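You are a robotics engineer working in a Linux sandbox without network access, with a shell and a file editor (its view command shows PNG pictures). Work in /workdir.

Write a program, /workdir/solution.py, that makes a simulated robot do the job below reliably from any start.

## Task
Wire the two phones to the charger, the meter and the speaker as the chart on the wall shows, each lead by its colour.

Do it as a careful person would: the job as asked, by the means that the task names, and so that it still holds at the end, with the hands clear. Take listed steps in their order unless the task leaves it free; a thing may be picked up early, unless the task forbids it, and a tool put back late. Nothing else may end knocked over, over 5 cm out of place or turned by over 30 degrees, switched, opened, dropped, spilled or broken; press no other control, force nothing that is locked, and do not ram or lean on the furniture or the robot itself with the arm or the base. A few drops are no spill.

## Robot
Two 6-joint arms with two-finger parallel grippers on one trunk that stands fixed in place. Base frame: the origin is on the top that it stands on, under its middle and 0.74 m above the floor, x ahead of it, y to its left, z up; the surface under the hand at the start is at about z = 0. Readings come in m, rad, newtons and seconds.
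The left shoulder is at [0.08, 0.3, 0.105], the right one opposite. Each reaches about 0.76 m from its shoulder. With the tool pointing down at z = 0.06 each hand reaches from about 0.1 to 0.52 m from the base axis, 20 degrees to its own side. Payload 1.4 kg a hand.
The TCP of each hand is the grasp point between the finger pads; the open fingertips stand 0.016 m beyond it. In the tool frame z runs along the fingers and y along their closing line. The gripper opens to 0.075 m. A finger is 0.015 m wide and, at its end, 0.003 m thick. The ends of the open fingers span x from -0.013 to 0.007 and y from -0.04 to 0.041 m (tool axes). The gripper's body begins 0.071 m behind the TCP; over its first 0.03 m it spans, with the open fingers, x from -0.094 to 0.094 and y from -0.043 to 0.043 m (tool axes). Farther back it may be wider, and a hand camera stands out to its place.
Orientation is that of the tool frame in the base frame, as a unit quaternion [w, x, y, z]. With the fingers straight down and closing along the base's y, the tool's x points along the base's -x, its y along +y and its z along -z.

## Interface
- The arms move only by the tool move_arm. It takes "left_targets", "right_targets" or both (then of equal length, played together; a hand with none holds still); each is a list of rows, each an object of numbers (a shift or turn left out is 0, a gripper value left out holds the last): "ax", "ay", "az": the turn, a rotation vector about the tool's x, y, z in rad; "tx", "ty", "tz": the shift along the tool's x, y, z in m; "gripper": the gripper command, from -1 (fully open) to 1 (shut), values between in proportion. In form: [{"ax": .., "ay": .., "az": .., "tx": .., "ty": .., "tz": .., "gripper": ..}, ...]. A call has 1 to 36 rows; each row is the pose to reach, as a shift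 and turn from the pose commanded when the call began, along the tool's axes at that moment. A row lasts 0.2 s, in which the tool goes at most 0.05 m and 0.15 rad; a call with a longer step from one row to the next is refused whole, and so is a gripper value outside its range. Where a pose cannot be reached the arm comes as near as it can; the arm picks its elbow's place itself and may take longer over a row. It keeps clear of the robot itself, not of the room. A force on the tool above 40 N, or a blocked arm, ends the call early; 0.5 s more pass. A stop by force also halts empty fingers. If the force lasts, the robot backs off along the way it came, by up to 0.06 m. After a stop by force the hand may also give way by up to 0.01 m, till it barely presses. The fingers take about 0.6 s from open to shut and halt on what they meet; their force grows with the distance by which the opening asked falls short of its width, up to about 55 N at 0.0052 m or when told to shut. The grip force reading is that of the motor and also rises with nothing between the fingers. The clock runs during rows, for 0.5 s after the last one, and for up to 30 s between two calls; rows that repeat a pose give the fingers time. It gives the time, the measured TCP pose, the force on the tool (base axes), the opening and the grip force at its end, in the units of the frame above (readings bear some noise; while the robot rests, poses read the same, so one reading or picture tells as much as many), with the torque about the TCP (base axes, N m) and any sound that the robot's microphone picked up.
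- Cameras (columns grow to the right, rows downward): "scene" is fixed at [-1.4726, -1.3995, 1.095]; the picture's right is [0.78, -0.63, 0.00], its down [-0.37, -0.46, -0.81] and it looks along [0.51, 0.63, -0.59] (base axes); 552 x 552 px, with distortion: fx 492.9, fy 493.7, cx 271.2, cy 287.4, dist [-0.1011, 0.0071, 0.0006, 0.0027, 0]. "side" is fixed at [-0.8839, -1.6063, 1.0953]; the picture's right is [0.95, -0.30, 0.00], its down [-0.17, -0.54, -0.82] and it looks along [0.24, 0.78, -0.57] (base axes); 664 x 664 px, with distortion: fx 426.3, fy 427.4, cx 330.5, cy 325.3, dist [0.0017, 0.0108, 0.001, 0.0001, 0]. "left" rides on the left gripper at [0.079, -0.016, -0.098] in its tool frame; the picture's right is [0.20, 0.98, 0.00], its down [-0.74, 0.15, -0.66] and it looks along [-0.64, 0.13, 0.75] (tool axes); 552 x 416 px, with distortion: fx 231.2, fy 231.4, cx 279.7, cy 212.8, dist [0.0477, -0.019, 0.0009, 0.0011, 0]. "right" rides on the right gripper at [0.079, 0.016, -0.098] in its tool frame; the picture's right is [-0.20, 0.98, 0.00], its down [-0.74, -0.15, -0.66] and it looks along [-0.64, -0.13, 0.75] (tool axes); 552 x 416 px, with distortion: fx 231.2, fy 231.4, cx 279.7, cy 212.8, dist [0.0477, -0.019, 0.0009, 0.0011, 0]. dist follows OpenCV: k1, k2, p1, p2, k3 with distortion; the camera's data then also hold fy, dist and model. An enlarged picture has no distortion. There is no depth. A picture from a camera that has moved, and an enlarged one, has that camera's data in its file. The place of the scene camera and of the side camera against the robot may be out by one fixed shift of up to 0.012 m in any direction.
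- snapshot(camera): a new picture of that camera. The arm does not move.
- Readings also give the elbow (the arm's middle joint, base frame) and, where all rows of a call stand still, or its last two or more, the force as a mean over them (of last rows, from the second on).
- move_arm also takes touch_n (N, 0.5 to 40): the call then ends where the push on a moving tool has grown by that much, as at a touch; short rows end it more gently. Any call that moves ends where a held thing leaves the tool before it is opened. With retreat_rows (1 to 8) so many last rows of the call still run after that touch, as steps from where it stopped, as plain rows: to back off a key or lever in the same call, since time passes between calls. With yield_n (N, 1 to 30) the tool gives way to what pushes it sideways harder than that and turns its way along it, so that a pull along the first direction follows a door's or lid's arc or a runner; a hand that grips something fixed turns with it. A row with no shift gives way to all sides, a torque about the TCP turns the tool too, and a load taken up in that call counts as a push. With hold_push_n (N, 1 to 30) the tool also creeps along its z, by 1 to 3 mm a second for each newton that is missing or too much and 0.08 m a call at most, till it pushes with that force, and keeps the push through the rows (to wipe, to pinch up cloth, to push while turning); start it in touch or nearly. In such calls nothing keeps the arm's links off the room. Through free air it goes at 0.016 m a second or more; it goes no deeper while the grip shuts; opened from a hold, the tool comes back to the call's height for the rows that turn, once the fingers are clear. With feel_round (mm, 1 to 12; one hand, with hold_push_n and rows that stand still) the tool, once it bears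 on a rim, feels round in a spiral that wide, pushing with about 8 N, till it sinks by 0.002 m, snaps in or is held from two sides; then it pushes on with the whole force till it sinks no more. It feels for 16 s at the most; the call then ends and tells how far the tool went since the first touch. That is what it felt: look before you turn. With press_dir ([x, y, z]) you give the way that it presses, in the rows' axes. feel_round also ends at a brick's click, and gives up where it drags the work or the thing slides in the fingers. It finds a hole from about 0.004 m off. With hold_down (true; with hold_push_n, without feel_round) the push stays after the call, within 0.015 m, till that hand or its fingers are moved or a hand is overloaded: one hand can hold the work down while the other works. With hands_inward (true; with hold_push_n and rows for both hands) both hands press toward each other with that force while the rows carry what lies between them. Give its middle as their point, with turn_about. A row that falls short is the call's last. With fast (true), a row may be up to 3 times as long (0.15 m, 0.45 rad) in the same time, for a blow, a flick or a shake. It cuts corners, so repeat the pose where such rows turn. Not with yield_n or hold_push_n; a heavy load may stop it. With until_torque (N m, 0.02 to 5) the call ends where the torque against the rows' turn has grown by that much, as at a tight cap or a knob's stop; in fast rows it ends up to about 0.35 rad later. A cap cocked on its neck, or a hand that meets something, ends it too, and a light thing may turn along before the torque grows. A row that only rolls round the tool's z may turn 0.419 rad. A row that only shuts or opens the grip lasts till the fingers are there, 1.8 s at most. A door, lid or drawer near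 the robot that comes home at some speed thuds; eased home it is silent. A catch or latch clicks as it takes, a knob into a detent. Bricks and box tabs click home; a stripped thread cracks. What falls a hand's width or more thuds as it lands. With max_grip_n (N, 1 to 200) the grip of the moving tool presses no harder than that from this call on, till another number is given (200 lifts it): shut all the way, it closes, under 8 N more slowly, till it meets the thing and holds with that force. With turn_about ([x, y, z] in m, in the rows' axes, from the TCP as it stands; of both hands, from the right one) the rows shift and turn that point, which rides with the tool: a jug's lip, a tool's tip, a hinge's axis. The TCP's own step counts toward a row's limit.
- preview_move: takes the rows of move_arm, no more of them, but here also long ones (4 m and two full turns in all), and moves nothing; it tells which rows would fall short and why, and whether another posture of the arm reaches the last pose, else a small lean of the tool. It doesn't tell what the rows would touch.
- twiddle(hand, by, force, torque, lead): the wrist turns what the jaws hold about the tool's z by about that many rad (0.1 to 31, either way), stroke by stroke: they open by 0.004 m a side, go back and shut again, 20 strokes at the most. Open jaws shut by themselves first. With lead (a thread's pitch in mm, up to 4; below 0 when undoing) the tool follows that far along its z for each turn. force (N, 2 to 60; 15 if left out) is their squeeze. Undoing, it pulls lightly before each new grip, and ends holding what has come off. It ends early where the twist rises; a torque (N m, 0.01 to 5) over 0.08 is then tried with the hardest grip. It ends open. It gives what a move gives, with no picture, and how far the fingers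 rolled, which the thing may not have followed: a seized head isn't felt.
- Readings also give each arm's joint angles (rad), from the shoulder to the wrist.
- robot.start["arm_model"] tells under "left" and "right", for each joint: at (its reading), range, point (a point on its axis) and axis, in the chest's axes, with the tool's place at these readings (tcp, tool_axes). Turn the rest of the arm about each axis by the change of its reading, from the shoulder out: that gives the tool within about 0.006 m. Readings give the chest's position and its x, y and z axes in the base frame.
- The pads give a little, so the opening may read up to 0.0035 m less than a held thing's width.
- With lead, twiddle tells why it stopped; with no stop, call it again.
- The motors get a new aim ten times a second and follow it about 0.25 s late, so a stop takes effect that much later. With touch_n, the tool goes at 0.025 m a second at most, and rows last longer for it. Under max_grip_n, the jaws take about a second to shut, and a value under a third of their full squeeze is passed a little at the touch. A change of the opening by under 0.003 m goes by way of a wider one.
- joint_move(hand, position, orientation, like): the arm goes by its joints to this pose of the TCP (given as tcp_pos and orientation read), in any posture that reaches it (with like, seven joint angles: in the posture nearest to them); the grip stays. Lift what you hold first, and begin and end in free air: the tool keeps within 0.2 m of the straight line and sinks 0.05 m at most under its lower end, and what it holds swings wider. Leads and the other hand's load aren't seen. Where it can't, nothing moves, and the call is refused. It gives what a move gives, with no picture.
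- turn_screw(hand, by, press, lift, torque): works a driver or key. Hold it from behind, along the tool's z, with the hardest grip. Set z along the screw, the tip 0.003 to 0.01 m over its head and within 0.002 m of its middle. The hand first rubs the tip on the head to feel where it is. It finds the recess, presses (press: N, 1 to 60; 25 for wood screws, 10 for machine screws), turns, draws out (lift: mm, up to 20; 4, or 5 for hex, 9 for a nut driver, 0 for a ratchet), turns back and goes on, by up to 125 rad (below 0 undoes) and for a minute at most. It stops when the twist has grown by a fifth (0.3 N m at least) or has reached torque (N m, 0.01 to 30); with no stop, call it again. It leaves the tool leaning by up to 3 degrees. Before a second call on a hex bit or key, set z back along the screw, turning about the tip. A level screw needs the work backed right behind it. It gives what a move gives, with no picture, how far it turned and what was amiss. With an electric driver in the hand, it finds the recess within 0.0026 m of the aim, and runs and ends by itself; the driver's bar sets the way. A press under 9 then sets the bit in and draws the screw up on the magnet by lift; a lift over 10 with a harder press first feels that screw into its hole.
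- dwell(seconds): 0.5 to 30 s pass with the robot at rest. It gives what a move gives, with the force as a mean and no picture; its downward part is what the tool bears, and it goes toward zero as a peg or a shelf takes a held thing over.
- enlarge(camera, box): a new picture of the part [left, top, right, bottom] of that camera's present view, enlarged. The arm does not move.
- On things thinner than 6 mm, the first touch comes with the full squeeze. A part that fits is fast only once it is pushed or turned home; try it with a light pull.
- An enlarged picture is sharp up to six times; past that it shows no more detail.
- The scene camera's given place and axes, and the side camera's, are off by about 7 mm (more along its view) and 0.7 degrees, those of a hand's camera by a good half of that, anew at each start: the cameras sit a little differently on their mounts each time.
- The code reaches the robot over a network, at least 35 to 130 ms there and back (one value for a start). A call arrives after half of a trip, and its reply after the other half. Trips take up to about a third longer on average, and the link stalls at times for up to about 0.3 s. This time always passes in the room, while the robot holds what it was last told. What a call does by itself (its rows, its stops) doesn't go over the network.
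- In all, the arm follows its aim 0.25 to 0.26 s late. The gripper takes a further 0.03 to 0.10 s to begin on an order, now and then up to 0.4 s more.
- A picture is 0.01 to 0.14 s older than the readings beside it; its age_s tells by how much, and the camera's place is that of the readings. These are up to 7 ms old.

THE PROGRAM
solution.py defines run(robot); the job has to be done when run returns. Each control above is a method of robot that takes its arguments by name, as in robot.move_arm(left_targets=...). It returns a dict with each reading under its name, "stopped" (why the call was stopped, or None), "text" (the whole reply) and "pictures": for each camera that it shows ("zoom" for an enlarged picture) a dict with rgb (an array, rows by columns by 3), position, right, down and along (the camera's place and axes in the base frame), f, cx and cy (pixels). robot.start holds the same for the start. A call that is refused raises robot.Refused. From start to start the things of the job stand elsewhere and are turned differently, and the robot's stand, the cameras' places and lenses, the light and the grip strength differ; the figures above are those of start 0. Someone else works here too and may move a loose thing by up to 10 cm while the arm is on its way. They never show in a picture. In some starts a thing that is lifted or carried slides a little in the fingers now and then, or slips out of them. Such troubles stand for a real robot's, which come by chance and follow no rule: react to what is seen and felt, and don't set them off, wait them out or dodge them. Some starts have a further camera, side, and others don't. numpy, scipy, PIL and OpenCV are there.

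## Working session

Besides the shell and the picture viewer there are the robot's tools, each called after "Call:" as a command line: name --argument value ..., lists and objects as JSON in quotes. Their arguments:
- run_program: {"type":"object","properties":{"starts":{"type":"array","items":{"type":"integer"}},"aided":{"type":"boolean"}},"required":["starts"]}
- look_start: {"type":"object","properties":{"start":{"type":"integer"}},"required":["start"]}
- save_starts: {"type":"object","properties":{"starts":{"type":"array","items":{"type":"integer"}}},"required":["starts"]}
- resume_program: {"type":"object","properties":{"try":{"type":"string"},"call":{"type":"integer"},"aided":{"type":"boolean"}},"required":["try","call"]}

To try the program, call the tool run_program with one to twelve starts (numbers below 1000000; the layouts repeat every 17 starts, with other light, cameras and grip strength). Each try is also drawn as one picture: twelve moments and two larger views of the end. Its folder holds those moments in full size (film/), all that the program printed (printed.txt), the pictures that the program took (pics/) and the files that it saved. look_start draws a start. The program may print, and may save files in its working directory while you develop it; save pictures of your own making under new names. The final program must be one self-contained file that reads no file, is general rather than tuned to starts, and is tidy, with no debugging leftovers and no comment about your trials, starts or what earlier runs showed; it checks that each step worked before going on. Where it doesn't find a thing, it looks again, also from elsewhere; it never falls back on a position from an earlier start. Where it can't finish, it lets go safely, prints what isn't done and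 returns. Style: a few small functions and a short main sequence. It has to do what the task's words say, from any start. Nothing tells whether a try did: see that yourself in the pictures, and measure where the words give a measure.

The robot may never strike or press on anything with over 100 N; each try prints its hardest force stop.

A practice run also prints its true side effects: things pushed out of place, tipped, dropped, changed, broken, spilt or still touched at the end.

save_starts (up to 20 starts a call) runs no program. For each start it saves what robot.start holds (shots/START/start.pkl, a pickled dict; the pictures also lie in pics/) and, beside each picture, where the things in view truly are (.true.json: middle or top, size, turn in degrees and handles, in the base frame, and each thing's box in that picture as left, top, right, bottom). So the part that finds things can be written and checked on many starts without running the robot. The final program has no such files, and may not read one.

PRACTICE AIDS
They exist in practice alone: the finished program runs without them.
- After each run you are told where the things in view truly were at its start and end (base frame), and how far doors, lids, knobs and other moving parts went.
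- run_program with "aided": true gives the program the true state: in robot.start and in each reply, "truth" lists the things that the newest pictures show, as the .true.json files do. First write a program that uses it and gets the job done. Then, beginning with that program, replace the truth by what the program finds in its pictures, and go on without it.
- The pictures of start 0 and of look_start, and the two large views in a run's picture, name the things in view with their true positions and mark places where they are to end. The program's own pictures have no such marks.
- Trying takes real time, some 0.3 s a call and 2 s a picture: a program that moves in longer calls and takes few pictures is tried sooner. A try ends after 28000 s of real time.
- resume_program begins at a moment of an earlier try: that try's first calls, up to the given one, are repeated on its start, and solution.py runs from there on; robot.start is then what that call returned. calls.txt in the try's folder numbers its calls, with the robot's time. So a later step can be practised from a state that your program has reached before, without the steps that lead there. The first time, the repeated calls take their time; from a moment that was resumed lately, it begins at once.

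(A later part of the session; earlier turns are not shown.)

```bash
cd /workdir; cat dev/d_hand.py dev/c_things.py
```

```text
# ---------------------------------------------------------------- a hand and its camera

FULL_WIDTH = 75 * MM
FINGERTIP = np.array([7, 1.1, 16]) * MM  # the corner nearest the camera, from the finger's inner face
# cuts through a finger: z, least and most x, least and most y from its inner face
FINGER = [grid((xa, xb), (ya, yb), [z]) * MM for z, xa, xb, ya, yb in (
    (16, -6, 7, 0, 2.3), (-11.5, -31, 7.6, .5, 7), (-38, -52, 8, 2, 17.5), (-70, -60, 10, 3, 32))]
PALM = grid((-20, 30), (-45, 45), (-66, -90)) * MM
JOINT_SLACK = .025  # a turn that takes up a joint's friction and play
ELBOW_STRAIGHT = .3  # an arm is hard to steer near this angle
WHOLE_VIEW = [20, 30, 540, 416]
TRAVEL_HEIGHT = .095
ROW_KEYS, LONGEST_ROW = ('tx', 'ty', 'tz', 'ax', 'ay', 'az'), (.046, .138, .16)


def camera_pose(shot):
    return frame(shot['position'], Rotation.from_matrix(np.c_[shot['right'], shot['down'], shot['along']]).as_matrix())


def aloft(pose):
    return shift(z=max(TRAVEL_HEIGHT - pose[2, 3], 0)) @ pose


class Hand:
    """One arm. Its readings are off, so a Kalman filter learns their errors from pictures of the shelf.

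    The errors are six joint offsets, six joint sags, the tool's mounting and the shelf's place.
    """

    def __init__(self, robot, side):
        self.robot, self.side, self.reply = robot, side, robot.start
        self.outward = 1 if side == 'left' else -1
        model, joints = robot.start['arm_model'][side], [0, 1, 3, 4, 5, 6]
        chest = np.array(robot.start['chest position'])
        self.zero, self.limits = np.array(model['at'])[joints], np.array(model['range'])[joints]
        self.limits[2, 0] = ELBOW_STRAIGHT + .2
        self.points, self.axes = np.array(model['point'])[joints] + chest, unit(np.array(model['axis'])[joints])
        self.tip = frame(model['tcp'] + chest, Rotation.from_matrix(np.transpose(model['tool_axes'])).as_matrix())
        self.lens = robot.start['pictures'][side]
        self.eye = inv(self.reading()) @ camera_pose(self.lens)
        self.gains = balance(self.lens['rgb'], None)
        self.errors = np.r_[np.zeros(18), .44, .1, 0]
        self.doubt = np.diag(np.r_[.05, [.03] * 5, [.1] * 6, [.004] * 3, [.01] * 3, .04, .09, .002] ** 2)
        self.learnt_at, self.shut, self.heard = np.eye(4), False, ''

    def read(self, name):
        return np.array(self.reply[f'{self.side}_{name}'])

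    def reading(self):
        return frame(self.read('tcp_pos'), Rotation.from_quat(np.roll(self.read('orientation'), -1)).as_matrix())

    def forward(self, joints):
        """The tool's pose at these joint angles, and its Jacobian."""
        pose, axes, points = np.eye(4), [], []
        for axis, point, angle in zip(self.axes, self.points, joints - self.zero):
            axes.append(pose[:3, :3] @ axis)
            points.append(carry(pose, point))
            turn = rot(axis * angle)
            pose = pose @ frame(point - turn @ point, turn)
        pose = pose @ self.tip
        return pose, np.hstack([np.cross(axes, pose[:3, 3] - points), axes]).T

    def true_pose(self, joints, errors=None):
        errors = self.errors if errors is None else errors
        pose, rates = self.forward(joints)
        load = rates[2] + np.cross(rates[3:].T, -.1 * pose[:3, 2])[:, 2]
        return frame(-errors[18:]) @ self.forward(joints + errors[:6] + errors[6:12] * load)[0] @ nudge(errors[12:18])

    def solve(self, target, model, joints):
        """The joint angles at which the model gives the target pose, or None."""
        for _ in range(40):
            pose = model(joints)
            miss = (gap(pose, target).reshape(2, 3) @ pose[:3, :3].T).ravel()
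            if norm(miss) < 5e-5:
                return joints
            rates = self.forward(joints)[1]
            step = np.linalg.solve(rates.T @ rates + 1e-5 * np.eye(6), rates.T @ miss)
            joints = joints + step * min(1, .4 / np.abs(step).max())
            joints[2] = max(joints[2], ELBOW_STRAIGHT)
        return None

    def reach(self, target, joints):
        """The joint angles near these that truly bring the tool to the target."""
        joints = self.solve(target, self.true_pose, joints)
        if joints is None:
            raise Trouble('a place is out of reach')
        return joints

    def joints(self):
        rough = self.read('joint angles')[[0, 1, 3, 4, 5, 6]]
        exact = self.solve(self.reading(), lambda joints: self.forward(joints)[0], rough)
        return rough if exact is None else exact

    def pose(self):
        return self.true_pose(self.joints())

    def leeway(self, *targets):
        """How far the joints stay from their limits at these poses, in radians.

        Negative if a pose is out of reach, or brings the gripper close to the shoulder or the trunk.
        """
        least = 1.
        for target in targets:
            gripper = carry(target, [[0, 0, 0], [0, 0, -.13], self.eye[:3, 3]]) + self.errors[18:]
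            shoulder = np.clip(gripper, [*self.points[0, :2], 0], [*self.points[0, :2], .18])
            cramped = gripper[0, 0] < .17 or norm(gripper[:, :2], axis=1).min() < .095
            cramped |= norm(gripper - shoulder, axis=1).min() < .13
            joints = None if cramped else self.solve(target, self.true_pose, self.zero)
            if joints is None:
                return -1.
            least = min(least, *(joints - self.limits[:, 0]), *(self.limits[:, 1] - joints))
        return least

    def unsureness(self):
        """The pose's rates of change with the errors, and its covariance, in the tool's axes."""
        joints = self.joints()
        pose = self.true_pose(joints)
        rates = np.transpose([gap(pose, self.true_pose(joints, self.errors + step)) / MM for step in np.eye(21) * MM])
        return rates, rates @ self.doubt @ rates.T + spread(1.2, .25)

    def learn(self, measured, covariance):
        """Update the errors from a measured pose of the tool, unless it is much like the last one."""
        if norm(gap(self.learnt_at, measured) * [1, 1, 1, .1, .1, .1]) < 15 * MM:
            return
        before = self.errors
        for _ in range(2):
            rates, expected = self.unsureness()
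            gain = self.doubt @ rates.T @ inv(expected + 4 * covariance)
            self.errors = before + gain @ (gap(self.pose(), measured) + rates @ (self.errors - before))
        self.doubt, self.learnt_at = self.doubt - gain @ rates @ self.doubt, measured

    def play(self, path, grip=None, **options):
        """Move as the joints do along a path that begins where they are, while the fingers go to an opening."""
        poses = [self.forward(path[0])[0]]
        for a, b in zip(path, path[1:]):
            way = norm(gap(poses[-1], self.forward(b)[0]).reshape(2, 3), axis=1)
            count = 1 + int(max(np.r_[way, np.abs(b - a).max()] / LONGEST_ROW))
            poses += [self.forward(joints)[0] for joints in np.linspace(a, b, count + 1)[1:]]
        for i in range(0, len(poses) - 1, 36):
            rows = [dict(zip(ROW_KEYS, gap(poses[i], pose).tolist())) for pose in poses[i + 1:i + 37]]
            if grip is not None:
                rows[0]['gripper'], self.shut = float(1 - 2 * grip / FULL_WIDTH), not grip
            self.reply = self.robot.move_arm(**{f'{self.side}_targets': rows}, **options)
            self.heard += self.reply.get('heard') or ''
            if self.reply['stopped']:
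                raise Trouble(self.reply['stopped'])

    def open(self, width):
        self.play([self.joints()] * 3, grip=width)

    def close(self, force):
        self.play([self.joints()] * 3, grip=0, max_grip_n=force)

    def holds(self):
        return self.shut and self.read('width') > 4 * MM

    def go(self, *targets, stride=35 * MM, grip=None):
        """Move through these poses on straight lines, turning about the vertical the way that the wrist can."""
        path, here = [self.joints()], self.pose()
        for target in targets:
            yaws = np.array([heading(here), heading(target)])
            a, b = (level((0, 0, 0), -yaw) @ frame(axes=pose[:3, :3]) for yaw, pose in zip(yaws, (here, target)))
            way, lean = target[:3, 3] - here[:3, 3], gap(a, b)
            count = int(max(norm(way) / stride, (norm(lean) + np.ptp(yaws)) / (3.7 * stride))) + 1
            for t in np.arange(1, count + 1) / count:
                waypoint = level(here[:3, 3] + t * way, yaws @ [1 - t, t]) @ a @ nudge(t * lean)
                joints = self.solve(waypoint, self.true_pose, path[-1])
                path += [] if joints is None else [joints]
            here = target
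        path.append(self.reach(here, path[-1]))
        self.play([path[0], *np.clip(path[1:], *(self.limits + [.02, -.02]).T)], grip)

    def travel(self, *targets, **options):
        """Go up, over to the first pose, down to it and on through the others."""
        high = [aloft(pose) for pose in (self.pose(), targets[0]) if pose[2, 3] < TRAVEL_HEIGHT - .01]
        self.go(*high, *targets, **options)

    def park(self):
        self.travel(tool(np.array([.27, .42 * self.outward, .17]) - self.errors[18:], 0, 25 * DEG))

    def glide(self, step, run_up):
        """Move by a small step, but arrive along run_up, so that every joint's friction acts as last time."""
        joints, pose = self.joints(), self.pose() @ nudge(step)
        end, start = self.reach(pose, joints), self.reach(frame(-run_up) @ pose, joints)
        way = np.copysign(np.maximum(np.abs(end - start), JOINT_SLACK), end - start)
        self.play([joints, *(end - t * way for t in (1, 1, .7, .45, .25, .1, 0, 0))])

    def look(self, point=None, size=None):
        """A picture of the whole view, or one enlarged to show so many metres round a point."""
        pose, box = self.pose(), WHOLE_VIEW
        if point is not None:
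            x, y, z = carry(inv(pose @ self.eye), point)
            half = np.clip(self.lens['f'] * size / z / 2, 46, 260) * np.array([1, .755])
            centre = np.array([self.lens['cx'], self.lens['cy']]) + self.lens['f'] * np.array([x, y]) / z
            centre = np.clip(centre, half, [552, 416] - half)
            box = np.rint(np.r_[centre - half, centre + half]).astype(int).tolist()
        reply = self.robot.enlarge(camera=self.side, box=box)
        shot = reply['pictures']['zoom']
        self.heard += reply.get('heard') or ''
        self.gains = balance(shot['rgb'], self.gains)
        return self.hide_fingers(Picture(shot, pose @ self.eye, self.gains))

    def hide_fingers(self, picture, sides=(-1, 1)):
        pose = picture.pose @ inv(self.eye)
        picture.free[:] = 1
        picture.cover(carry(pose, PALM), MM)
        for side in sides:
            for cuts in zip(FINGER, FINGER[1:]):
                picture.cover(carry(pose, (np.vstack(cuts) + [0, self.read('width') / 2, 0]) * [1, side, 1]), .7 * MM)
        return picture

    def calibrate_eye(self):
        """Place the camera by where it sees the open fingertips, dark against the wall."""
        picture = self.look(carry(self.pose(), FINGERTIP * [1, 0, 1]), .12)
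        bright, view, lhs, rhs = picture.hsv[..., 2], inv(self.eye), [], []
        dark = (bright < (np.percentile(bright, 3) + np.median(bright)) / 2).astype(np.uint8)
        for side in (-1, 1):
            point = carry(view, (FINGERTIP + [0, self.read('width') / 2, 0]) * [1, side, 1])
            (x, y), r = picture.project(point).astype(int), int(16 * MM * picture.f / point[2])
            left, top = max(x - r, 0), max(y - r, 0)
            labels = cv2.connectedComponents(dark[top:y + 2 * r, left:x + r])[1]
            if not labels[-1].any():
                raise Trouble('a fingertip is not to be seen')
            rows, columns = np.nonzero(labels == np.bincount(labels[-1][labels[-1] > 0]).argmax())
            end = rows <= rows.min() + .6 * MM * picture.f / point[2]
            seen = np.array([columns[end].mean() + left, rows.min() + top - .5])
            across = np.c_[np.eye(2), (picture.centre - seen) / picture.f]
            lhs.append(across @ view[:3, :3])
            rhs.append(across @ point)
        correction = frame(np.linalg.lstsq(np.vstack(lhs), np.concatenate(rhs), rcond=None)[0])
        if norm(correction[:3, 3]) > 20 * MM:
            raise Trouble('the fingertips are not where they should be')
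        self.eye = correction @ self.eye


# ---------------------------------------------------------------- the things (sizes in mm)

SHELF_TOP, SHELF_FRONT, SHELF_ENDS = 30, -3.5, (-307.4, 227.7)
# y of the middle, width, depth, height, edge radius, tint
DEVICES = {'speaker': (175, 84, 70, 72, 2.8, 'grey'), 'white phone': (78, 66, 135, 15, 3.8, 'any'),
           'charger': (-40, 126, 90, 44, 3.4, 'grey'), 'meter': (-166, 84, 60, 44, 3.7, 'yellow'),
           'pink phone': (-263, 66, 135, 15, 3.8, 'pink')}
# device, kind, y, z
SOCKETS = {'speaker 5 V': ('speaker', 'barrel', 195, 45), 'speaker AUX': ('speaker', 'jack', 155, 45),
           'white phone jack': ('white phone', 'jack', 97, 36.6), 'white phone USB': ('white phone', 'C', 70, 36.6),
           'charger 5 V': ('charger', 'barrel', 2, 45), 'charger 1': ('charger', 'A', -40, 45),
           'charger 2': ('charger', 'A', -82, 45), 'meter IN': ('meter', 'C', -146, 45),
           'meter OUT': ('meter', 'A', -186, 45), 'pink phone USB': ('pink phone', 'C', -263, 36.6)}
# half width and half height of the dark opening
OPENINGS = {'barrel': (2.7, 2.7), 'jack': (2, 2), 'A': (6.37, 2.46), 'C': (4.85, 1.8)}
# width and height of the body, length of the metal tip
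PLUGS = {'barrel': (11, 11, 10), 'jack': (10, 10, 14), 'A': (16, 9, 9), 'C': (13, 8, 7)}
BODY = 26 * MM
MIDDLE = np.array([-BODY / 2, 0, 0])


def opening_edges(kind, y, z):
    wide, high = OPENINGS[kind]
    if wide == high:
        angles = np.arange(12) * np.pi / 6
        ring, count = np.c_[np.cos(angles), np.sin(angles)] / np.cos(np.pi / 12), 1
    else:
        ring, count = np.array([[-1, -1], [1, -1], [1, 1], [-1, 1]]), 4
    corners = np.c_[0 * ring[:, 0], ring * [wide, high] + [y, z]] * MM
    return patch_edges(corners, [-1, 0, 0], 'any', 'any', count, hole=True)


def device_box(name):
    y, width, depth, height = DEVICES[name][:4]
    return np.array([[0, y - width / 2, SHELF_TOP], [depth, y + width / 2, SHELF_TOP + height]]) * MM


def device_edges(name):
    """A device's openings and its outline above the cradle, or a phone's screen."""
    (low, high), (radius, tint) = device_box(name), DEVICES[name][4:]
    parts = [opening_edges(*socket[1:]) for socket in SOCKETS.values() if socket[0] == name]
    if 'phone' in name:
        screen = grid((low[0] + 4 * MM, high[0] - 3 * MM), (low[1] + 4.1 * MM, high[1] - 4.1 * MM), [high[2]])
        return parts + [patch_edges(screen[[0, 1, 3, 2]], [0, 0, 1], 'grey', 'any', 14)]
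    outline = box_edges(low, high, radius * MM, tint, keep=lambda normal: normal[2] >= 0)
    return parts + [outline[outline['at'][:, 2] > 40 * MM]]


def shelf_shape():
    board = np.array([[SHELF_FRONT, SHELF_ENDS[0], 0], [140, SHELF_ENDS[1], SHELF_TOP]]) * MM
    edges = [box_edges(*board, .3 * MM, 'wood', 'green', 5 * MM, lambda normal: normal[0] < 0 and normal[2] <= 0)]
    edges += [part for name in DEVICES for part in device_edges(name)]
    return Shape(edges, np.array([board] + [device_box(name) for name in DEVICES]) + [[1.2 * MM], [-1.2 * MM]])


def shelf_spots():
    along = np.linspace(*SHELF_ENDS, 32)[1:-1]
    parts = [spots('wood', 1, [SHELF_FRONT], along, (4, 26)), spots('green', 1, (-9, -20), along, [0]),
             spots('green', 1, [SHELF_FRONT], np.add(SHELF_ENDS, (-5, 5)), (5, 10, 15))]
    for y, width, _, height, _, tint in DEVICES.values():
        across = y + np.linspace(-.42, .42, 6) * width
        parts.append(spots('grey' if tint == 'any' else tint, 1 + (tint in ('yellow', 'pink')), [0], across,
                           SHELF_TOP + height * np.array([.2, .55, .85])))
    return np.vstack(parts) * [MM, MM, MM, 1, 1]


def plug_box(size):
    return np.array([[-BODY, -size[0] / 2 * MM, -size[1] / 2 * MM], [0, size[0] / 2 * MM, size[1] / 2 * MM]])


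def plug_shape(size, colour):
    """A plug's body. It is glossy, so its rim and any face seen at a flat angle take on other colours."""
    body, neck = plug_box(size), np.array([[-9, -2.9, -2.9], [0, 2.9, 2.9]]) * MM - [BODY, 0, 0]
    edges, black = np.r_[box_edges(*body, 2 * MM, colour, step=MM), corner_edges(*body, 2 * MM, colour)], colour == 'black'
    edges['radius'] -= (.27 if black else .1) * MM
    edges['inside'][black | (edges['at'][:, 2] > 0) & (edges['at'][:, 0] > -3 * MM)] = TINT['any']
    edges['hole'] = black
    return Shape([edges], [body + [[.8 * MM], [-.8 * MM]], neck], .2 * black)


def plug_spots(colour):
    """Points on a plug and its cable, and round it, about the middle of its body."""
    return np.vstack([spots(colour, 1, np.linspace(-10, 10, 7), (-3.5, 0, 3.5), [0]),
                      spots(colour, 2, (-15, -19, -23, -27), [0], [0]),
                      spots(colour, -1, (-8, 0, 8), (-13, 13), [0]),
                      spots(colour, -1, (-22, -28), (-8, 8), [0]),
                      spots(colour, -1.5, (19, 23), (-3, 0, 3), [0])]) * [MM, MM, MM, 1, 1]


def middle(pose):
    """The middle of a plug's body."""
    return carry(pose, MIDDLE)


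def socket_pose(name):
    return shift(0, *np.multiply(SOCKETS[name][2:], MM))


SHELF = shelf_shape()
```

```bash
cd /workdir; cat dev/a_geom.py dev/b_vision.py
```

```text
"""Wire two phones, a charger, a meter and a speaker with five coloured leads, as the wall chart shows.

Poses are 4 x 4 matrices in metres. The world frame is the shelf's: x points into the devices, whose
faces lie at x = 0, and z = 0 is the table. A plug's frame sits in the middle of the front of its
body, with x along its metal tip, so that it equals the socket's frame once the plug is home.
"""
from collections import Counter, namedtuple
from contextlib import suppress
from itertools import product

import cv2
import numpy as np
from numpy.linalg import inv, norm
from scipy.spatial.transform import Rotation

MM = 0.001
DEG = np.pi / 180
RNG = np.random.default_rng(0)


class Trouble(Exception):
    """A step did not work."""


# ---------------------------------------------------------------- geometry

def rot(vector):
    return cv2.Rodrigues(np.array(vector, float))[0]


def frame(place=(0, 0, 0), axes=np.eye(3)):
    pose = np.eye(4)
    pose[:3, :3], pose[:3, 3] = axes, place
    return pose


def shift(x=0., y=0., z=0.):
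    return frame((x, y, z))


def nudge(step):
    """The pose for a shift and a rotation vector."""
    return frame(step[:3], rot(step[3:]))


def gap(a, b):
    """The shift and rotation vector from pose a to pose b, in a's axes."""
    step = inv(a) @ b
    return np.r_[step[:3, 3], Rotation.from_matrix(step[:3, :3]).as_rotvec()]


def level(place, yaw=0.):
    return frame(place, rot([0, 0, yaw]))


def tool(place, yaw=0., tilt=0.):
    """A tool pose whose fingers point down, and forward by tilt."""
    return level(place, yaw) @ frame(axes=rot([0, np.pi - tilt, 0]))


def heading(pose):
    """The yaw of a plug or a tool, taken from its y axis."""
    return np.arctan2(-pose[0, 1], pose[1, 1])


def carry(pose, points):
    return np.asarray(points) @ np.swapaxes(pose[..., :3, :3], -1, -2) + (
        pose[:3, 3] if pose.ndim == 2 else pose[:, None, :3, 3])


def unit(v):
    return v / (norm(v, axis=-1, keepdims=True) + 1e-12)


def dot(a, b):
    return (a * b).sum(-1)


def grid(*axes):
    return np.stack(np.meshgrid(*axes, indexing='ij'), -1).reshape(-1, len(axes))


# ---------------------------------------------------------------- pictures

# hue and its half width in degrees, least and most saturation, most brightness
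TINTS = {'red': (3, 9, .5, 2, 2), 'orange': (22, 7, .58, 2, 2), 'yellow': (48, 9, .6, 2, 2),
         'wood': (37, 8, .28, .62, 2), 'green': (122, 30, .18, .48, 2), 'pink': (342, 18, .18, .48, 2),
         'purple': (275, 22, .3, 2, 2), 'blue': (223, 14, .38, 2, 2), 'black': (0, 200, -1, .4, .25),
         'grey': (0, 200, -1, .26, 2), 'any': (0, 200, -1, 2, 2)}
TINT = {name: i for i, name in enumerate(TINTS)}
TINT_TABLE = np.array(list(TINTS.values()), np.float32)
TABLE_COLOUR = np.float32([.285, .4, .295])  # pictures are balanced so that the green table has this colour


def likeness(hsv, tint):
    """How well colours match a tint, from 0 to 1."""
    hue, width, low, high, bright = np.moveaxis(TINT_TABLE[tint], -1, 0)
    off = np.abs((hsv[..., 0] - hue + 180) % 360 - 180)
    room = np.minimum(np.minimum(hsv[..., 1] - low, high - hsv[..., 1]), 2 * (bright - hsv[..., 2]))
    return np.clip((width - off) / 6 + .5, 0, 1) * np.clip(room / .1 + .5, 0, 1)


def peek(image, pixels):
    """The image's values at these pixels; zero outside it."""
    flat = pixels.reshape(len(pixels), -1, 2).astype(np.float32)
    return cv2.remap(image, flat, None, cv2.INTER_LINEAR).reshape(pixels.shape[:-1] + image.shape[2:])


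def balance(rgb, gains):
    """Gains that give the table its standard colour; the given ones if it is hardly in view."""
    some = cv2.blur(rgb.astype(np.float32), (5, 5))[::4, ::4]
    hsv = cv2.cvtColor(some, cv2.COLOR_RGB2HSV)
    table = some[(np.abs(hsv[..., 0] - 105) < 40) & (hsv[..., 1] > .22) & (hsv[..., 2] > .6 * hsv[..., 2].mean())]
    if gains is None:
        return TABLE_COLOUR / np.median(table, 0)
    if len(table) < .1 * hsv[..., 0].size:
        return gains
    return gains * TABLE_COLOUR[1] / (gains[1] * np.median(table[:, 1]))


class Picture:
    """An undistorted picture with its camera's pose; free is 0 where the gripper covers it."""

    def __init__(self, shot, pose, gains):
        self.rgb = cv2.GaussianBlur(shot['rgb'] * gains, (0, 0), .7)
        self.hsv = cv2.cvtColor(self.rgb, cv2.COLOR_RGB2HSV)
        self.f, self.centre, self.pose = shot['f'], np.array([shot['cx'], shot['cy']]), pose
        self.free = np.ones(self.rgb.shape[:2], np.float32)

    def project(self, points):
        """Pixels of points given in the camera's frame."""
        return self.centre + self.f * points[..., :2] / np.maximum(points[..., 2:], MM)

    def pixels(self, points):
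        return self.project(carry(inv(self.pose), points))

    def cover(self, points, margin):
        """Mark the hull of these points as covered."""
        hull = cv2.convexHull(np.rint(self.pixels(points)).astype(np.int32))
        cv2.fillConvexPoly(self.free, hull, 0)
        cv2.polylines(self.free, [hull], True, 0, max(1, int(2 * margin * self.f / .12)))

    def match(self, spots, poses, blur):
        """For each pose, how well spots (x, y, z, tint, weight) show their tints."""
        total = 0
        for tint in np.unique(spots[:, 3]):
            like = cv2.GaussianBlur((likeness(self.hsv, int(tint)) - .5) * self.free, (0, 0), blur)
            some = spots[spots[:, 3] == tint]
            total = total + peek(like, self.pixels(carry(poses, some[:, :3]))) @ some[:, 4]
        return 2 * total / np.abs(spots[:, 4]).sum()


def spots(tint, weight, xs, ys, zs):
    return grid(xs, ys, zs, [TINT[tint]], [weight])


# ---------------------------------------------------------------- fitting shapes to pictures

EDGE = np.dtype([('at', float, 3), ('n1', float, 3), ('n2', float, 3), ('radius', float),
                 ('inside', int), ('outside', int), ('weight', float), ('hole', bool)])


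def box_edges(low, high, radius, inside, outside='any', step=4 * MM, keep=lambda normal: True):
    """Samples along the rounded edges of a box, each with the normals of its two faces."""
    low, high, rows = np.add(low, radius), np.subtract(high, radius), []
    for axis, s1, s2 in grid(range(3), (-1, 1), (-1, 1)):
        n1, n2 = s1 * np.eye(3)[axis - 1], s2 * np.eye(3)[axis - 2]
        count = int(round((high - low)[axis] / step)) * keep(n1 + n2)
        for i in range(count):
            at = np.where(n1 + n2 > 0, high, low)
            at[axis] = low[axis] + (i + .5) / count * (high - low)[axis]
            rows.append((at, n1, n2, radius, TINT[inside], TINT[outside], 1, False))
    return np.array(rows, EDGE)


def corner_edges(low, high, radius, inside):
    """Samples on the rounded corners of a box."""
    rows = []
    for *signs, axis, angle in grid((-1, 1), (-1, 1), (-1, 1), range(3), (30, 60)):
        pole, side = (np.roll(v, axis) * signs for v in ([1, 0, 0], [0, np.cos(angle * DEG), np.sin(angle * DEG)]))
        at = np.where(np.greater(signs, 0), high - radius, low + radius)
        rows.append((at, pole, side, radius, TINT[inside], TINT['any'], 1, False))
    return np.array(rows, EDGE)


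def patch_edges(corners, normal, inside, outside, count, hole=False):
    """Samples round a flat patch."""
    rows = []
    for a, b in zip(corners, np.roll(corners, -1, 0)):
        out = unit(np.cross(b - a, normal))
        out *= np.sign(out @ (a - corners.mean(0)))
        for t in np.linspace(0, 1, count + 2)[1:-1]:
            rows.append((a + t * (b - a), normal, unit(.01 * out - normal), 0, TINT[inside], TINT[outside],
                         1 + hole, hole))
    return np.array(rows, EDGE)


class Shape:
    """Edge samples, and boxes (low and high corner) that can hide them.

    Side faces seen at a flatter angle than glance only mirror what lies behind them, and count as unseen.
    """

    def __init__(self, edges, solids, glance=0.):
        self.edges, self.solids, self.glance = np.concatenate(edges), np.array(solids), glance

    def outline(self, picture, pose):
        """The samples that are seen, with their points and outward normals in the camera's frame."""
        view, edges = inv(picture.pose) @ pose, self.edges
        eye = inv(view)[:3, 3]
        sight = unit(edges['at'] - eye)
        out = unit(np.cross(np.cross(edges['n1'], edges['n2']), sight))
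        out *= np.sign(dot(out, edges['n1'] + edges['n2']))[:, None]
        at = edges['at'] + edges['radius'][:, None] * out
        hits = (self.solids - (at + .5 * MM * out)[:, None, None]) / (eye - at + 1e-9)[:, None, None]
        hidden = (np.maximum(hits.min(2).max(2), .005) < np.minimum(hits.max(2).min(2), 1)).any(1)
        at = carry(view, at)
        first, second = (dot(edges[n], sight) + self.glance * edges[n][:, 1] ** 2 < 0 for n in ('n1', 'n2'))
        seen = (first != second) & ~hidden & (at[:, 2] > .03)
        seen &= peek(picture.free, picture.project(at)) > .99
        return edges[seen], at[seen], out[seen] @ view[:3, :3].T


def find_edges(picture, edges, pixels, normals, reach, blur):
    """Along each normal, the three likeliest edges: their distances in pixels and their strengths."""
    steps = np.arange(-reach - 3., reach + 4) * blur
    line = pixels[:, None] + steps[:, None] * normals[:, None]
    side = 1.5 * blur * normals[:, None, ::-1] * [1, -1]
    colour = sum(peek(picture.rgb, line + s * side) for s in (-1, 0, 1)) / 3
    hsv = cv2.cvtColor(colour, cv2.COLOR_RGB2HSV)
    inside, outside = likeness(hsv, edges['inside'][:, None]), likeness(hsv, edges['outside'][:, None])
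    change = colour[:, 2:] - colour[:, :-2]
    dark, telling = edges['hole'][:, None], edges['inside'][:, None] < TINT['black']
    slope = np.where(dark, np.maximum(change.sum(2), 0) / 1.7, norm(change, axis=2))
    free = peek(picture.free, line) > .99
    gate = inside[:, :-6] * outside[:, 6:] * (1 - .9 * telling * inside[:, 6:]) * free[:, :-6] * free[:, 6:]
    peak = (slope[:, 2:-2] >= slope[:, 1:-3]) & (slope[:, 2:-2] >= slope[:, 3:-1])
    strength = np.sqrt(slope[:, 2:-2] * gate * peak / (colour[:, 3:-3].max(2) + .1))
    strength *= np.where(dark, np.sqrt(strength / (strength.max(1, keepdims=True) + 1e-9)), 1)
    i, j = np.arange(len(edges))[:, None], np.argsort(-strength, 1)[:, :3]
    before, at, after = (slope[i, j + k] for k in (1, 2, 3))
    distance = steps[3:-3][j] + blur * np.clip(.5 * (before - after) / (before - 2 * at + after - 1e-9), -.5, .5)
    return distance, np.clip(strength[i, j] / .2 - .7, 0, 1.5)


def edge_equations(shape, picture, pose, reach):
    """Edges found near the shape's outline, and how each moves (in pixels) with a step of the pose."""
    edges, at, out = shape.outline(picture, pose)
    if len(edges) < 4:
        return None
    scale = picture.f / at[:, 2]
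    blur = max(1., .17 * MM * np.median(scale))
    distance, strength = find_edges(picture, edges, picture.project(at), unit(out[:, :2]),
                                    int(np.clip(reach * np.median(scale) / blur, 2, 50)), blur)
    own = out @ (inv(picture.pose) @ pose)[:3, :3]
    rates = np.c_[own, np.cross(edges['at'], own)] * (scale / norm(out[:, :2], axis=1))[:, None]
    return distance, strength, rates, scale, .3 * edges['weight']


def fit(shape, pictures, prior, spread, reaches, start=None):
    """The shape's pose, its covariance and the share of its outline that lies on edges.

    spread is the covariance of the prior in the shape's axes; reaches are the search distances in mm.
    """
    pose, stiffness = prior if start is None else start, inv(spread)
    for reach in np.multiply(reaches, MM):
        parts = [p for p in (edge_equations(shape, picture, pose, reach) for picture in pictures) if p]
        if not parts:
            return prior, spread, 0.
        distance, strength, rates, scale, weight = map(np.concatenate, zip(*parts))
        moved, loose = gap(prior, pose), rates / (reach * scale[:, None])
        steps = RNG.multivariate_normal(np.zeros(6), inv(stiffness + loose.T @ loose * 24 / len(rates)),
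                                        48 if reach > MM else 1, method='cholesky')
        steps[0] = 0
        for share in (.4, .3, .2, .15, .1, .1, .07, .07):
            width = np.maximum(.6, reach * scale * share)[:, None]
            miss = distance - (steps @ rates.T)[..., None]
            pull = strength / (1 + (miss / width) ** 2 / 2) ** 2
            support = pull.sum(2) + .3
            pull *= weight[:, None] / width ** 2 / support[..., None]
            hessian = (rates.T * pull.sum(2)[:, None]) @ rates + stiffness
            slope = (pull * miss).sum(2) @ rates - (steps + moved) @ stiffness
            steps += np.linalg.solve(hessian, slope[..., None])[..., 0]
        best = np.argmax(np.log(support) @ weight - dot((steps + moved) @ stiffness, steps + moved) / 2)
        pose = pose @ nudge(steps[best])
    close = np.abs(miss[best]) < np.maximum(1, .15 * MM * scale)[:, None]
    return pose, inv(hessian[best]), (close & (strength > 0)).any(1).mean()


def spread(shifts, turns, about=(0, 0, 0)):
    """The covariance of a pose that is unsure by shifts (mm) and by turns (degrees) about a point."""
    lever = np.eye(6)
    lever[:3, 3:] = np.cross(np.eye(3), about)
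    return lever @ np.diag(np.r_[np.ones(3) * shifts * MM, np.ones(3) * turns * DEG] ** 2) @ lever.T
```

```bash
cd /workdir; ls runs | tail -20; cat tmp/ev.sh; sh tmp/ev.sh 022_start41 170 | head -120
```

```text
017_start25
017_start33
018_start13
018_start5
018_start6
018_start9
019_start0
019_start10
019_start2
019_start7
020_start12
020_start16
020_start7
020_start8
021_start12
021_start16
022_start40
022_start41
022_start44
022_start46
#!/bin/sh
# key events of a run
grep -E "MOVE|PUT|SEATED|ORDER|Trying|Laying|Giving|!\[|Not plugged|All five|Traceback" /workdir/runs/$1/printed.txt | grep -v -E "stops so far|heard: snap" | cut -c1-${2:-150}
[38] ORDER black {'black': ['orange'], 'blue': ['black', 'orange', 'red'], 'orange': ['purple', 'red'], 'purple': ['blue'], 'red': ['black', 'orange']}
[43] MOVE orange meter IN (13, 8) [-57.9 30.7 5.9 | 0.2 1.9 -9.7] False left 22 0 cost 0.87 [-120.  390.] 62.1
[54] PUT [-120.  310.    4.] 0 0.0
[65] ORDER black {'black': [], 'blue': ['red'], 'orange': ['purple', 'red'], 'purple': ['blue'], 'red': []}
[72] MOVE black speaker AUX (10, 10) [-145.6 154.8 7.5 | -0.5 -0.4 63.8] True left 40 0 cost 0.03 [-120.   70.] 118.2
[104] SEATED speaker AUX
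[109] MOVE black white phone jack (10, 10) [-112.8 63.6 4.3 | -1.6 0.8 -41.7] True left 40 0 cost 0.03 None 174.7
[137] SEATED white phone jack
[146] ORDER red {'blue': ['red'], 'orange': ['purple', 'red'], 'purple': ['blue'], 'red': []}
[151] MOVE red speaker 5 V (11, 11) [-87.4 -23.4 4.8 | 0.0 -0.3 21.5] True left 40 0 cost 0.16 [-110.   50.] 229.3
[179] SEATED speaker 5 V
[184] MOVE red charger 5 V (11, 11) [-113.6 17.9 7.2 | 13.0 -1.0 -54.3] True left 40 0 cost 0.03 None 276.3
Trying again: a red plug is no longer where it was
[191] MOVE red charger 5 V (4, 4) [-153.6 74.0 2.0 | 0.0 0.0 -50.0] False left 22 0 cost 1.95 None 286.7
[197] PUT [-110.  130.    4.] -40 0.079
[204] MOVE red charger 5 V (11, 11) [-95.7 116.4 5.8 | 1.1 3.9 -35.3] True left 40 0 cost 0.03 None 305.9
[230] SEATED charger 5 V
[239] ORDER orange {'blue': ['purple'], 'orange': [], 'purple': ['blue']}
[244] MOVE orange meter IN (13, 8) [-101.6 310.6 4.1 | 0.1 -0.0 11.1] True left 40 0 cost 0.12 [-120.  -70.] 356.9
[272] SEATED meter IN
[277] MOVE orange charger 2 (16, 9) [-114.3 -59.8 4.0 | -3.3 2.3 42.0] True left 40 0 cost -0.00 None 409.8
[305] SEATED charger 2
[314] ORDER blue {'blue': ['purple'], 'purple': ['blue']}
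[318] MOVE purple meter OUT (16, 9) [-98.5 53.8 5.9 | -0.8 1.5 33.0] False left 22 0 cost 1.89 [-120.  310.] 453.9
Trying again: something lies against a purple plug
[328] MOVE purple meter OUT (4, 4) [-153.7 24.5 2.0 | 0.0 0.0 30.0] False left 22 0 cost 1.84 [-120.  310.] 475.0
[338] PUT [-120.  390.    4.] 40 0.0
[349] ORDER blue {'blue': [], 'purple': ['blue']}
[353] MOVE blue white phone USB (13, 8) [-63.0 -239.4 3.9 | -1.6 0.8 -2.8] True left 40 0 cost 0.06 [-120.  -10.] 517.2
[386] SEATED white phone USB
[391] MOVE blue charger 1 (16, 9) [-120.5 -25.6 3.0 | 2.8 1.0 -46.4] True left 40 0 cost -0.00 None 583.8
[419] SEATED charger 1
[428] ORDER purple {'purple': []}
[433] MOVE purple meter OUT (9, 16) [-184.0 419.8 7.9 | 13.5 19.9 111.3] False left 22 0 cost 1.35 [-120. -270.] 638.6
Trying again: a purple plug is no longer where it was
[441] MOVE purple pink phone USB (13, 8) [-93.8 305.2 5.3 | -1.3 0.8 -29.8] False left 22 0 cost 1.74 [-120. -200.] 655.7
[452] PUT [-120. -260.    4.] 0 0.02
[461] MOVE purple meter OUT (9, 16) [-97.3 -204.2 6.4 | 0.3 -0.8 41.8] False right 22 0 cost 1.32 [ -80. -270.] 709.9
[472] PUT [-160. -200.    4.] 0 0.05
[484] MOVE purple pink phone USB (8, 13) [-76.1 -271.4 5.6 | 1.5 1.5 63.7] False right 22 0 cost 1.07 [ -90. -200.] 752.8
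[495] PUT [-130. -290.    4.] 0 0.015
[503] MOVE purple meter OUT (16, 9) [-111.0 -196.2 1.9 | -3.1 -2.3 113.3] True right 40 0 cost 0.53 [-110. -270.] 791.6
Trying again: a purple plug is no longer where it was
[511] MOVE purple meter OUT (9, 16) [-91.4 -199.1 6.3 | 0.0 -0.4 79.4] False right 22 0 cost 1.41 [-140. -250.] 808.7
[522] PUT [-140. -190.    4.] 0 0.052
[534] MOVE purple pink phone USB (8, 13) [-121.3 -255.7 6.3 | -13.0 -3.1 166.4] False right 22 3 cost 1.79 [ -80. -200.] 855.9
[545] PUT [-160. -260.    4.] -40 0.056
[571] ORDER purple {'purple': []}
[578] MOVE purple pink phone USB (8, 13) [-148.7 -262.9 7.0 | -13.1 -0.7 -21.1] False right 22 0 cost 1.39 [-120. -200.] 932.2
[589] PUT [-110. -290.    4.] 0 0.017
[597] MOVE purple pink phone USB (8, 13) [-104.3 -318.2 6.8 | -12.1 7.3 -56.4] False right 22 0 cost 1.19 [ -80. -210.] 969.5
Trying again: a purple plug is no longer where it was
[605] MOVE purple meter OUT (4, 4) [-120.3 -174.2 2.0 | 0.0 0.0 100.0] False right 22 0 cost 2.03 [-130. -250.] 980.2
[615] PUT [-190. -190.    4.] 40 0.099
[626] MOVE purple meter OUT (9, 16) [-102.6 -217.8 10.3 | -8.6 -11.7 34.0] False right 22 0 cost 1.20 [-120. -280.] 1019.4
Trying again: a purple plug is no longer where it was
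[636] MOVE purple pink phone USB (8, 13) [-175.6 -197.3 8.0 | 4.1 -5.3 27.7] False right 22 0 cost 1.44 [ -80. -200.] 1029.7
[647] PUT [-120. -280.    4.] 0 0.004
[655] MOVE purple meter OUT (9, 16) [-108.9 -270.2 6.7 | 9.4 -0.5 6.5] False right 22 0 cost 1.09 [-110. -260.] 1065.7
Trying again: a purple plug is no longer where it was
[667] MOVE purple pink phone USB (8, 13) [-91.0 -184.7 6.7 | -20.8 -21.5 75.9] False right 22 0 cost 1.76 [ -80. -180.] 1075.8
Trying again: a purple plug is no longer where it was
Not plugged in: meter OUT, pink phone USB
```

```bash
cd /workdir; sh tmp/ev.sh 022_start46 170 | head -120; sh tmp/ev.sh 022_start44 170 | head -70; sh tmp/ev.sh 022_start40 170 | head -70
```

```text
[38] ORDER purple {'black': ['orange'], 'blue': ['orange', 'purple', 'red'], 'orange': ['purple'], 'purple': [], 'red': ['black', 'orange']}
[43] MOVE purple meter OUT (16, 9) [-148.3 -38.6 3.4 | 0.3 0.7 15.6] True right 40 0 cost 0.02 [-120. -270.] 59.6
[76] SEATED meter OUT
[81] MOVE purple pink phone USB (13, 8) [-113.4 -287.7 3.6 | 3.0 4.2 -40.8] True right 40 0 cost 0.03 None 127.6
[109] SEATED pink phone USB
[118] ORDER orange {'black': ['orange'], 'blue': ['orange', 'red'], 'orange': [], 'red': ['black', 'blue', 'orange']}
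[122] MOVE orange charger 2 (16, 9) [-135.7 151.6 7.4 | 12.5 1.5 32.4] True left 40 0 cost 0.11 [-110. -140.] 178.8
Trying again: something lies against a orange plug
[133] MOVE orange charger 2 (9, 16) [-149.0 26.3 9.8 | 10.0 -2.7 -56.1] False left 22 0 cost 1.10 [-110. -140.] 192.3
Trying again: a orange plug is no longer where it was
[141] MOVE orange meter IN (4, 4) [-163.7 132.5 2.0 | 0.0 0.0 30.0] False left 22 0 cost 2.12 [-120.  -70.] 204.1
  ![146] stopped in row 2 (left hand): the held thing left the tool; the commanded pose is now the measured one
Trying again: stopped in row 2 (left hand): the held thing left the tool; the commanded pose is now the measured one
[152] MOVE orange meter IN (4, 4) [-173.5 67.7 2.0 | 0.0 0.0 -60.0] False left 5 0 cost 2.57 [-120.  -70.] 218.7
[162] PUT [-120. -140.    4.] -40 0.017
[170] MOVE orange charger 2 (16, 9) [-103.2 -98.9 3.3 | -0.9 0.5 18.0] True left 40 0 cost 0.13 [ -80. -140.] 256.1
Trying again: something lies against a orange plug
[178] MOVE orange meter IN (8, 13) [-102.6 -150.1 5.8 | 9.2 -4.5 -48.7] False right 22 0 cost 1.09 [-120.  -60.] 170.0
[190] PUT [ -80. -140.    4.] 0 0.054
[198] MOVE orange charger 2 (16, 9) [-118.9 -49.0 3.0 | -1.7 0.0 66.3] True right 40 0 cost 0.09 [-110. -140.] 316.8
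[232] SEATED charger 2
[241] ORDER black {'black': [], 'blue': ['red'], 'red': ['black', 'blue']}
[245] MOVE black speaker AUX (10, 10) [-89.0 177.4 5.6 | -0.0 -0.8 24.1] True left 40 0 cost 0.13 [-120.  -20.] 391.0
[281] SEATED speaker AUX
[286] MOVE black white phone jack (10, 10) [-109.6 -16.9 4.1 | -0.7 4.7 -35.9] True left 40 0 cost 0.03 None 451.2
[318] SEATED white phone jack
[327] ORDER red {'blue': ['red'], 'red': ['blue']}
[333] MOVE blue white phone USB (13, 8) [-118.9 50.5 4.5 | -11.3 -1.3 23.7] False left 22 0 cost 1.25 [-110.  310.] 514.1
Trying again: something lies against a blue plug
[342] MOVE blue white phone USB (4, 4) [-178.2 23.3 2.0 | 0.0 0.0 10.0] False left 22 0 cost 1.86 [-110.  310.] 524.2
[352] PUT [-120.  390.    4.] 0 0.0
[363] ORDER red {'blue': ['red'], 'red': []}
[368] MOVE red speaker 5 V (11, 11) [-60.1 58.3 5.0 | 0.2 0.4 -20.7] True left 40 0 cost 0.17 [-90.  90.] 579.5
[404] SEATED speaker 5 V
[409] MOVE red charger 5 V (11, 11) [-94.9 87.0 4.7 | -0.0 0.8 -39.3] True left 40 0 cost 0.03 None 639.7
[435] SEATED charger 5 V
[444] ORDER blue {'blue': []}
[449] MOVE blue white phone USB (13, 8) [-118.2 398.3 4.8 | 1.1 -0.5 23.0] True left 40 0 cost 0.32 [-120.  -10.] 691.0
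[481] SEATED white phone USB
[486] MOVE blue charger 1 (16, 9) [-129.2 -10.3 3.0 | 0.3 -3.3 -107.9] True left 40 0 cost -0.00 None 753.0
[514] SEATED charger 1
[539] ORDER orange {'orange': []}
[543] MOVE orange meter IN (8, 13) [-122.9 -180.8 7.1 | 4.4 -16.1 -107.2] False left 22 0 cost 1.01 None 823.8
Trying again: a orange plug is no longer where it was
[552] MOVE orange meter IN (4, 4) [-104.5 -116.3 2.0 | -0.0 -0.0 -120.0] False left 5 0 cost 2.31 None 845.4
[559] PUT [ -90. -140.    4.] -80 0.047
[566] MOVE orange meter IN (8, 13) [-87.8 -157.4 4.9 | 1.4 -1.6 -80.6] False left 22 0 cost 1.01 None 875.8
[573] PUT [-140. -140.    4.] -40 0.038
[580] MOVE orange meter IN (8, 13) [-122.8 -145.3 5.7 | 16.2 -10.6 -64.5] False left 22 0 cost 1.01 None 902.3
Trying again: a orange plug is no longer where it was
[587] MOVE orange meter IN (4, 4) [-145.3 -78.8 2.0 | -0.0 -0.0 -100.0] False left 22 0 cost 2.01 None 912.8
[593] PUT [ -90. -140.    4.] -40 0.043
[600] MOVE orange meter IN (4, 4) [-133.0 -91.0 2.0 | 0.0 0.0 -90.0] False left 22 0 cost 2.01 None 934.0
[606] PUT [ -80. -140.    4.] -40 0.052
[613] MOVE orange meter IN (8, 13) [-83.8 -167.6 5.9 | 9.7 -4.4 -46.0] False right 22 0 cost 0.99 None 855.1
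[621] PUT [-150. -140.    4.] 40 0.05
Not plugged in: meter IN
[38] ORDER black {'black': ['orange'], 'blue': ['orange', 'red'], 'orange': ['purple'], 'purple': ['blue'], 'red': ['orange']}
[43] MOVE orange meter IN (13, 8) [-51.6 60.7 3.3 | 0.2 0.8 -10.4] False left 22 0 cost 0.88 [-120.  390.] 64.4
[54] PUT [-120.  310.    4.] 0 0.0
[65] ORDER black {'black': [], 'blue': ['red'], 'orange': ['purple'], 'purple': ['blue'], 'red': []}
[70] MOVE black white phone jack (10, 10) [-37.7 199.2 5.8 | 3.3 -0.3 6.2] True left 40 0 cost 0.07 [-80. 180.] 121.9
[102] SEATED white phone jack
[107] MOVE black speaker AUX (10, 10) [-83.2 186.2 5.4 | -1.2 -1.7 26.9] True left 40 0 cost 0.03 None 177.6
[135] SEATED speaker AUX
[144] ORDER red {'blue': ['red'], 'orange': ['purple'], 'purple': ['blue'], 'red': []}
[149] MOVE red speaker 5 V (11, 11) [-96.5 -2.1 4.8 | 0.0 0.0 -11.3] True left 40 0 cost 0.25 [-80.  50.] 233.3
[181] SEATED speaker 5 V
[186] MOVE red charger 5 V (11, 11) [-86.5 48.0 4.9 | 0.4 0.2 -33.9] True left 40 0 cost 0.03 None 288.8
[210] SEATED charger 5 V
[219] ORDER blue {'blue': [], 'orange': ['purple'], 'purple': ['blue']}
[223] MOVE blue charger 1 (16, 9) [-144.2 -281.1 3.1 | 0.2 0.4 -33.0] True right 40 0 cost 0.19 [-130.    0.] 336.1
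[253] SEATED charger 1
[259] MOVE blue white phone USB (13, 8) [-121.8 36.3 3.4 | -3.3 0.8 50.3] True left 40 0 cost 0.03 None 401.4
[289] SEATED white phone USB
[298] ORDER purple {'orange': ['purple'], 'purple': []}
[302] MOVE purple pink phone USB (13, 8) [-30.6 -166.0 4.2 | -0.6 -0.0 15.0] True right 40 0 cost 0.06 [-120. -180.] 457.8
[332] SEATED pink phone USB
[337] MOVE purple meter OUT (16, 9) [-118.6 -179.5 3.5 | -2.3 0.4 49.1] True right 40 0 cost -0.00 None 512.9
[367] SEATED meter OUT
[376] ORDER orange {'orange': []}
[380] MOVE orange meter IN (13, 8) [-100.0 321.2 4.4 | 0.3 0.8 6.5] True left 40 0 cost 0.49 [-120.  -80.] 569.2
[410] SEATED meter IN
[415] MOVE orange charger 2 (16, 9) [-123.8 -58.5 3.0 | -3.4 -3.5 101.5] True right 40 0 cost 0.00 None 560.8
[444] SEATED charger 2
All five leads are plugged in.
[38] ORDER black {'black': ['orange'], 'blue': ['orange', 'red'], 'orange': ['purple'], 'purple': ['blue'], 'red': ['orange']}
[43] MOVE orange meter IN (13, 8) [-104.1 45.2 4.2 | -2.0 0.7 28.1] False left 22 0 cost 0.91 [-120.  390.] 63.2
[54] PUT [-110.  310.    4.] 0 0.014
[65] ORDER black {'black': [], 'blue': ['red'], 'orange': ['purple'], 'purple': ['blue'], 'red': ['black']}
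[70] MOVE black speaker AUX (10, 10) [-58.5 262.4 2.8 | 14.2 -2.5 -0.7] True left 40 0 cost 0.06 [-90.  70.] 121.7
[106] SEATED speaker AUX
[111] MOVE black white phone jack (10, 10) [-89.3 70.8 4.2 | -2.8 1.1 -29.9] True left 40 0 cost 0.03 None 183.4
[137] SEATED white phone jack
[146] ORDER red {'blue': ['red'], 'orange': ['purple'], 'purple': ['blue'], 'red': []}
[150] MOVE red charger 5 V (11, 11) [-102.5 -52.7 6.2 | 0.5 0.8 28.9] True right 40 0 cost 0.25 [-120.   60.] 232.7
[180] SEATED charger 5 V
[186] MOVE red speaker 5 V (11, 11) [-107.3 70.8 4.7 | 0.5 0.8 42.4] True left 40 0 cost 0.03 None 294.1
[214] SEATED speaker 5 V
[223] ORDER blue {'blue': [], 'orange': ['purple'], 'purple': ['blue']}
[227] MOVE blue white phone USB (13, 8) [-79.1 -230.2 3.9 | -1.2 0.6 26.3] False right 22 0 cost 1.57 [-120.  -80.] 348.4
[238] PUT [-120.  -10.    4.] 0 0.012
[247] MOVE blue charger 1 (16, 9) [-115.5 -59.4 3.6 | -0.1 0.2 -18.3] True left 40 0 cost 0.48 [-140.   20.] 395.3
[277] SEATED charger 1
[282] MOVE blue white phone USB (13, 8) [-156.7 66.3 3.0 | -3.0 1.7 65.9] False left 22 0 cost 0.95 None 448.3
[289] PUT [-130.   10.    4.] 0 0.068
[296] MOVE blue white phone USB (13, 8) [-99.5 33.6 4.3 | -0.9 0.6 34.6] True left 40 0 cost 0.03 None 471.3
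[326] SEATED white phone USB
[335] ORDER purple {'orange': ['purple'], 'purple': []}
[339] MOVE purple meter OUT (16, 9) [-82.1 -136.6 5.1 | 0.6 1.4 14.9] True right 40 0 cost 0.66 [-120. -270.] 523.6
[371] SEATED meter OUT
[376] MOVE purple pink phone USB (13, 8) [-102.7 -280.4 3.4 | 1.8 1.4 -40.3] True right 40 0 cost 0.03 None 579.8
[400] SEATED pink phone USB
[409] ORDER orange {'orange': []}
[413] MOVE orange meter IN (13, 8) [-92.9 312.5 4.6 | 0.2 0.5 16.3] True left 40 0 cost 0.39 [-120.  -80.] 626.1
[458] SEATED meter IN
[463] MOVE orange charger 2 (16, 9) [-100.4 -49.9 4.6 | -1.2 0.5 39.4] True left 40 0 cost -0.00 None 699.1
[493] SEATED charger 2
All five leads are plugged in.
```

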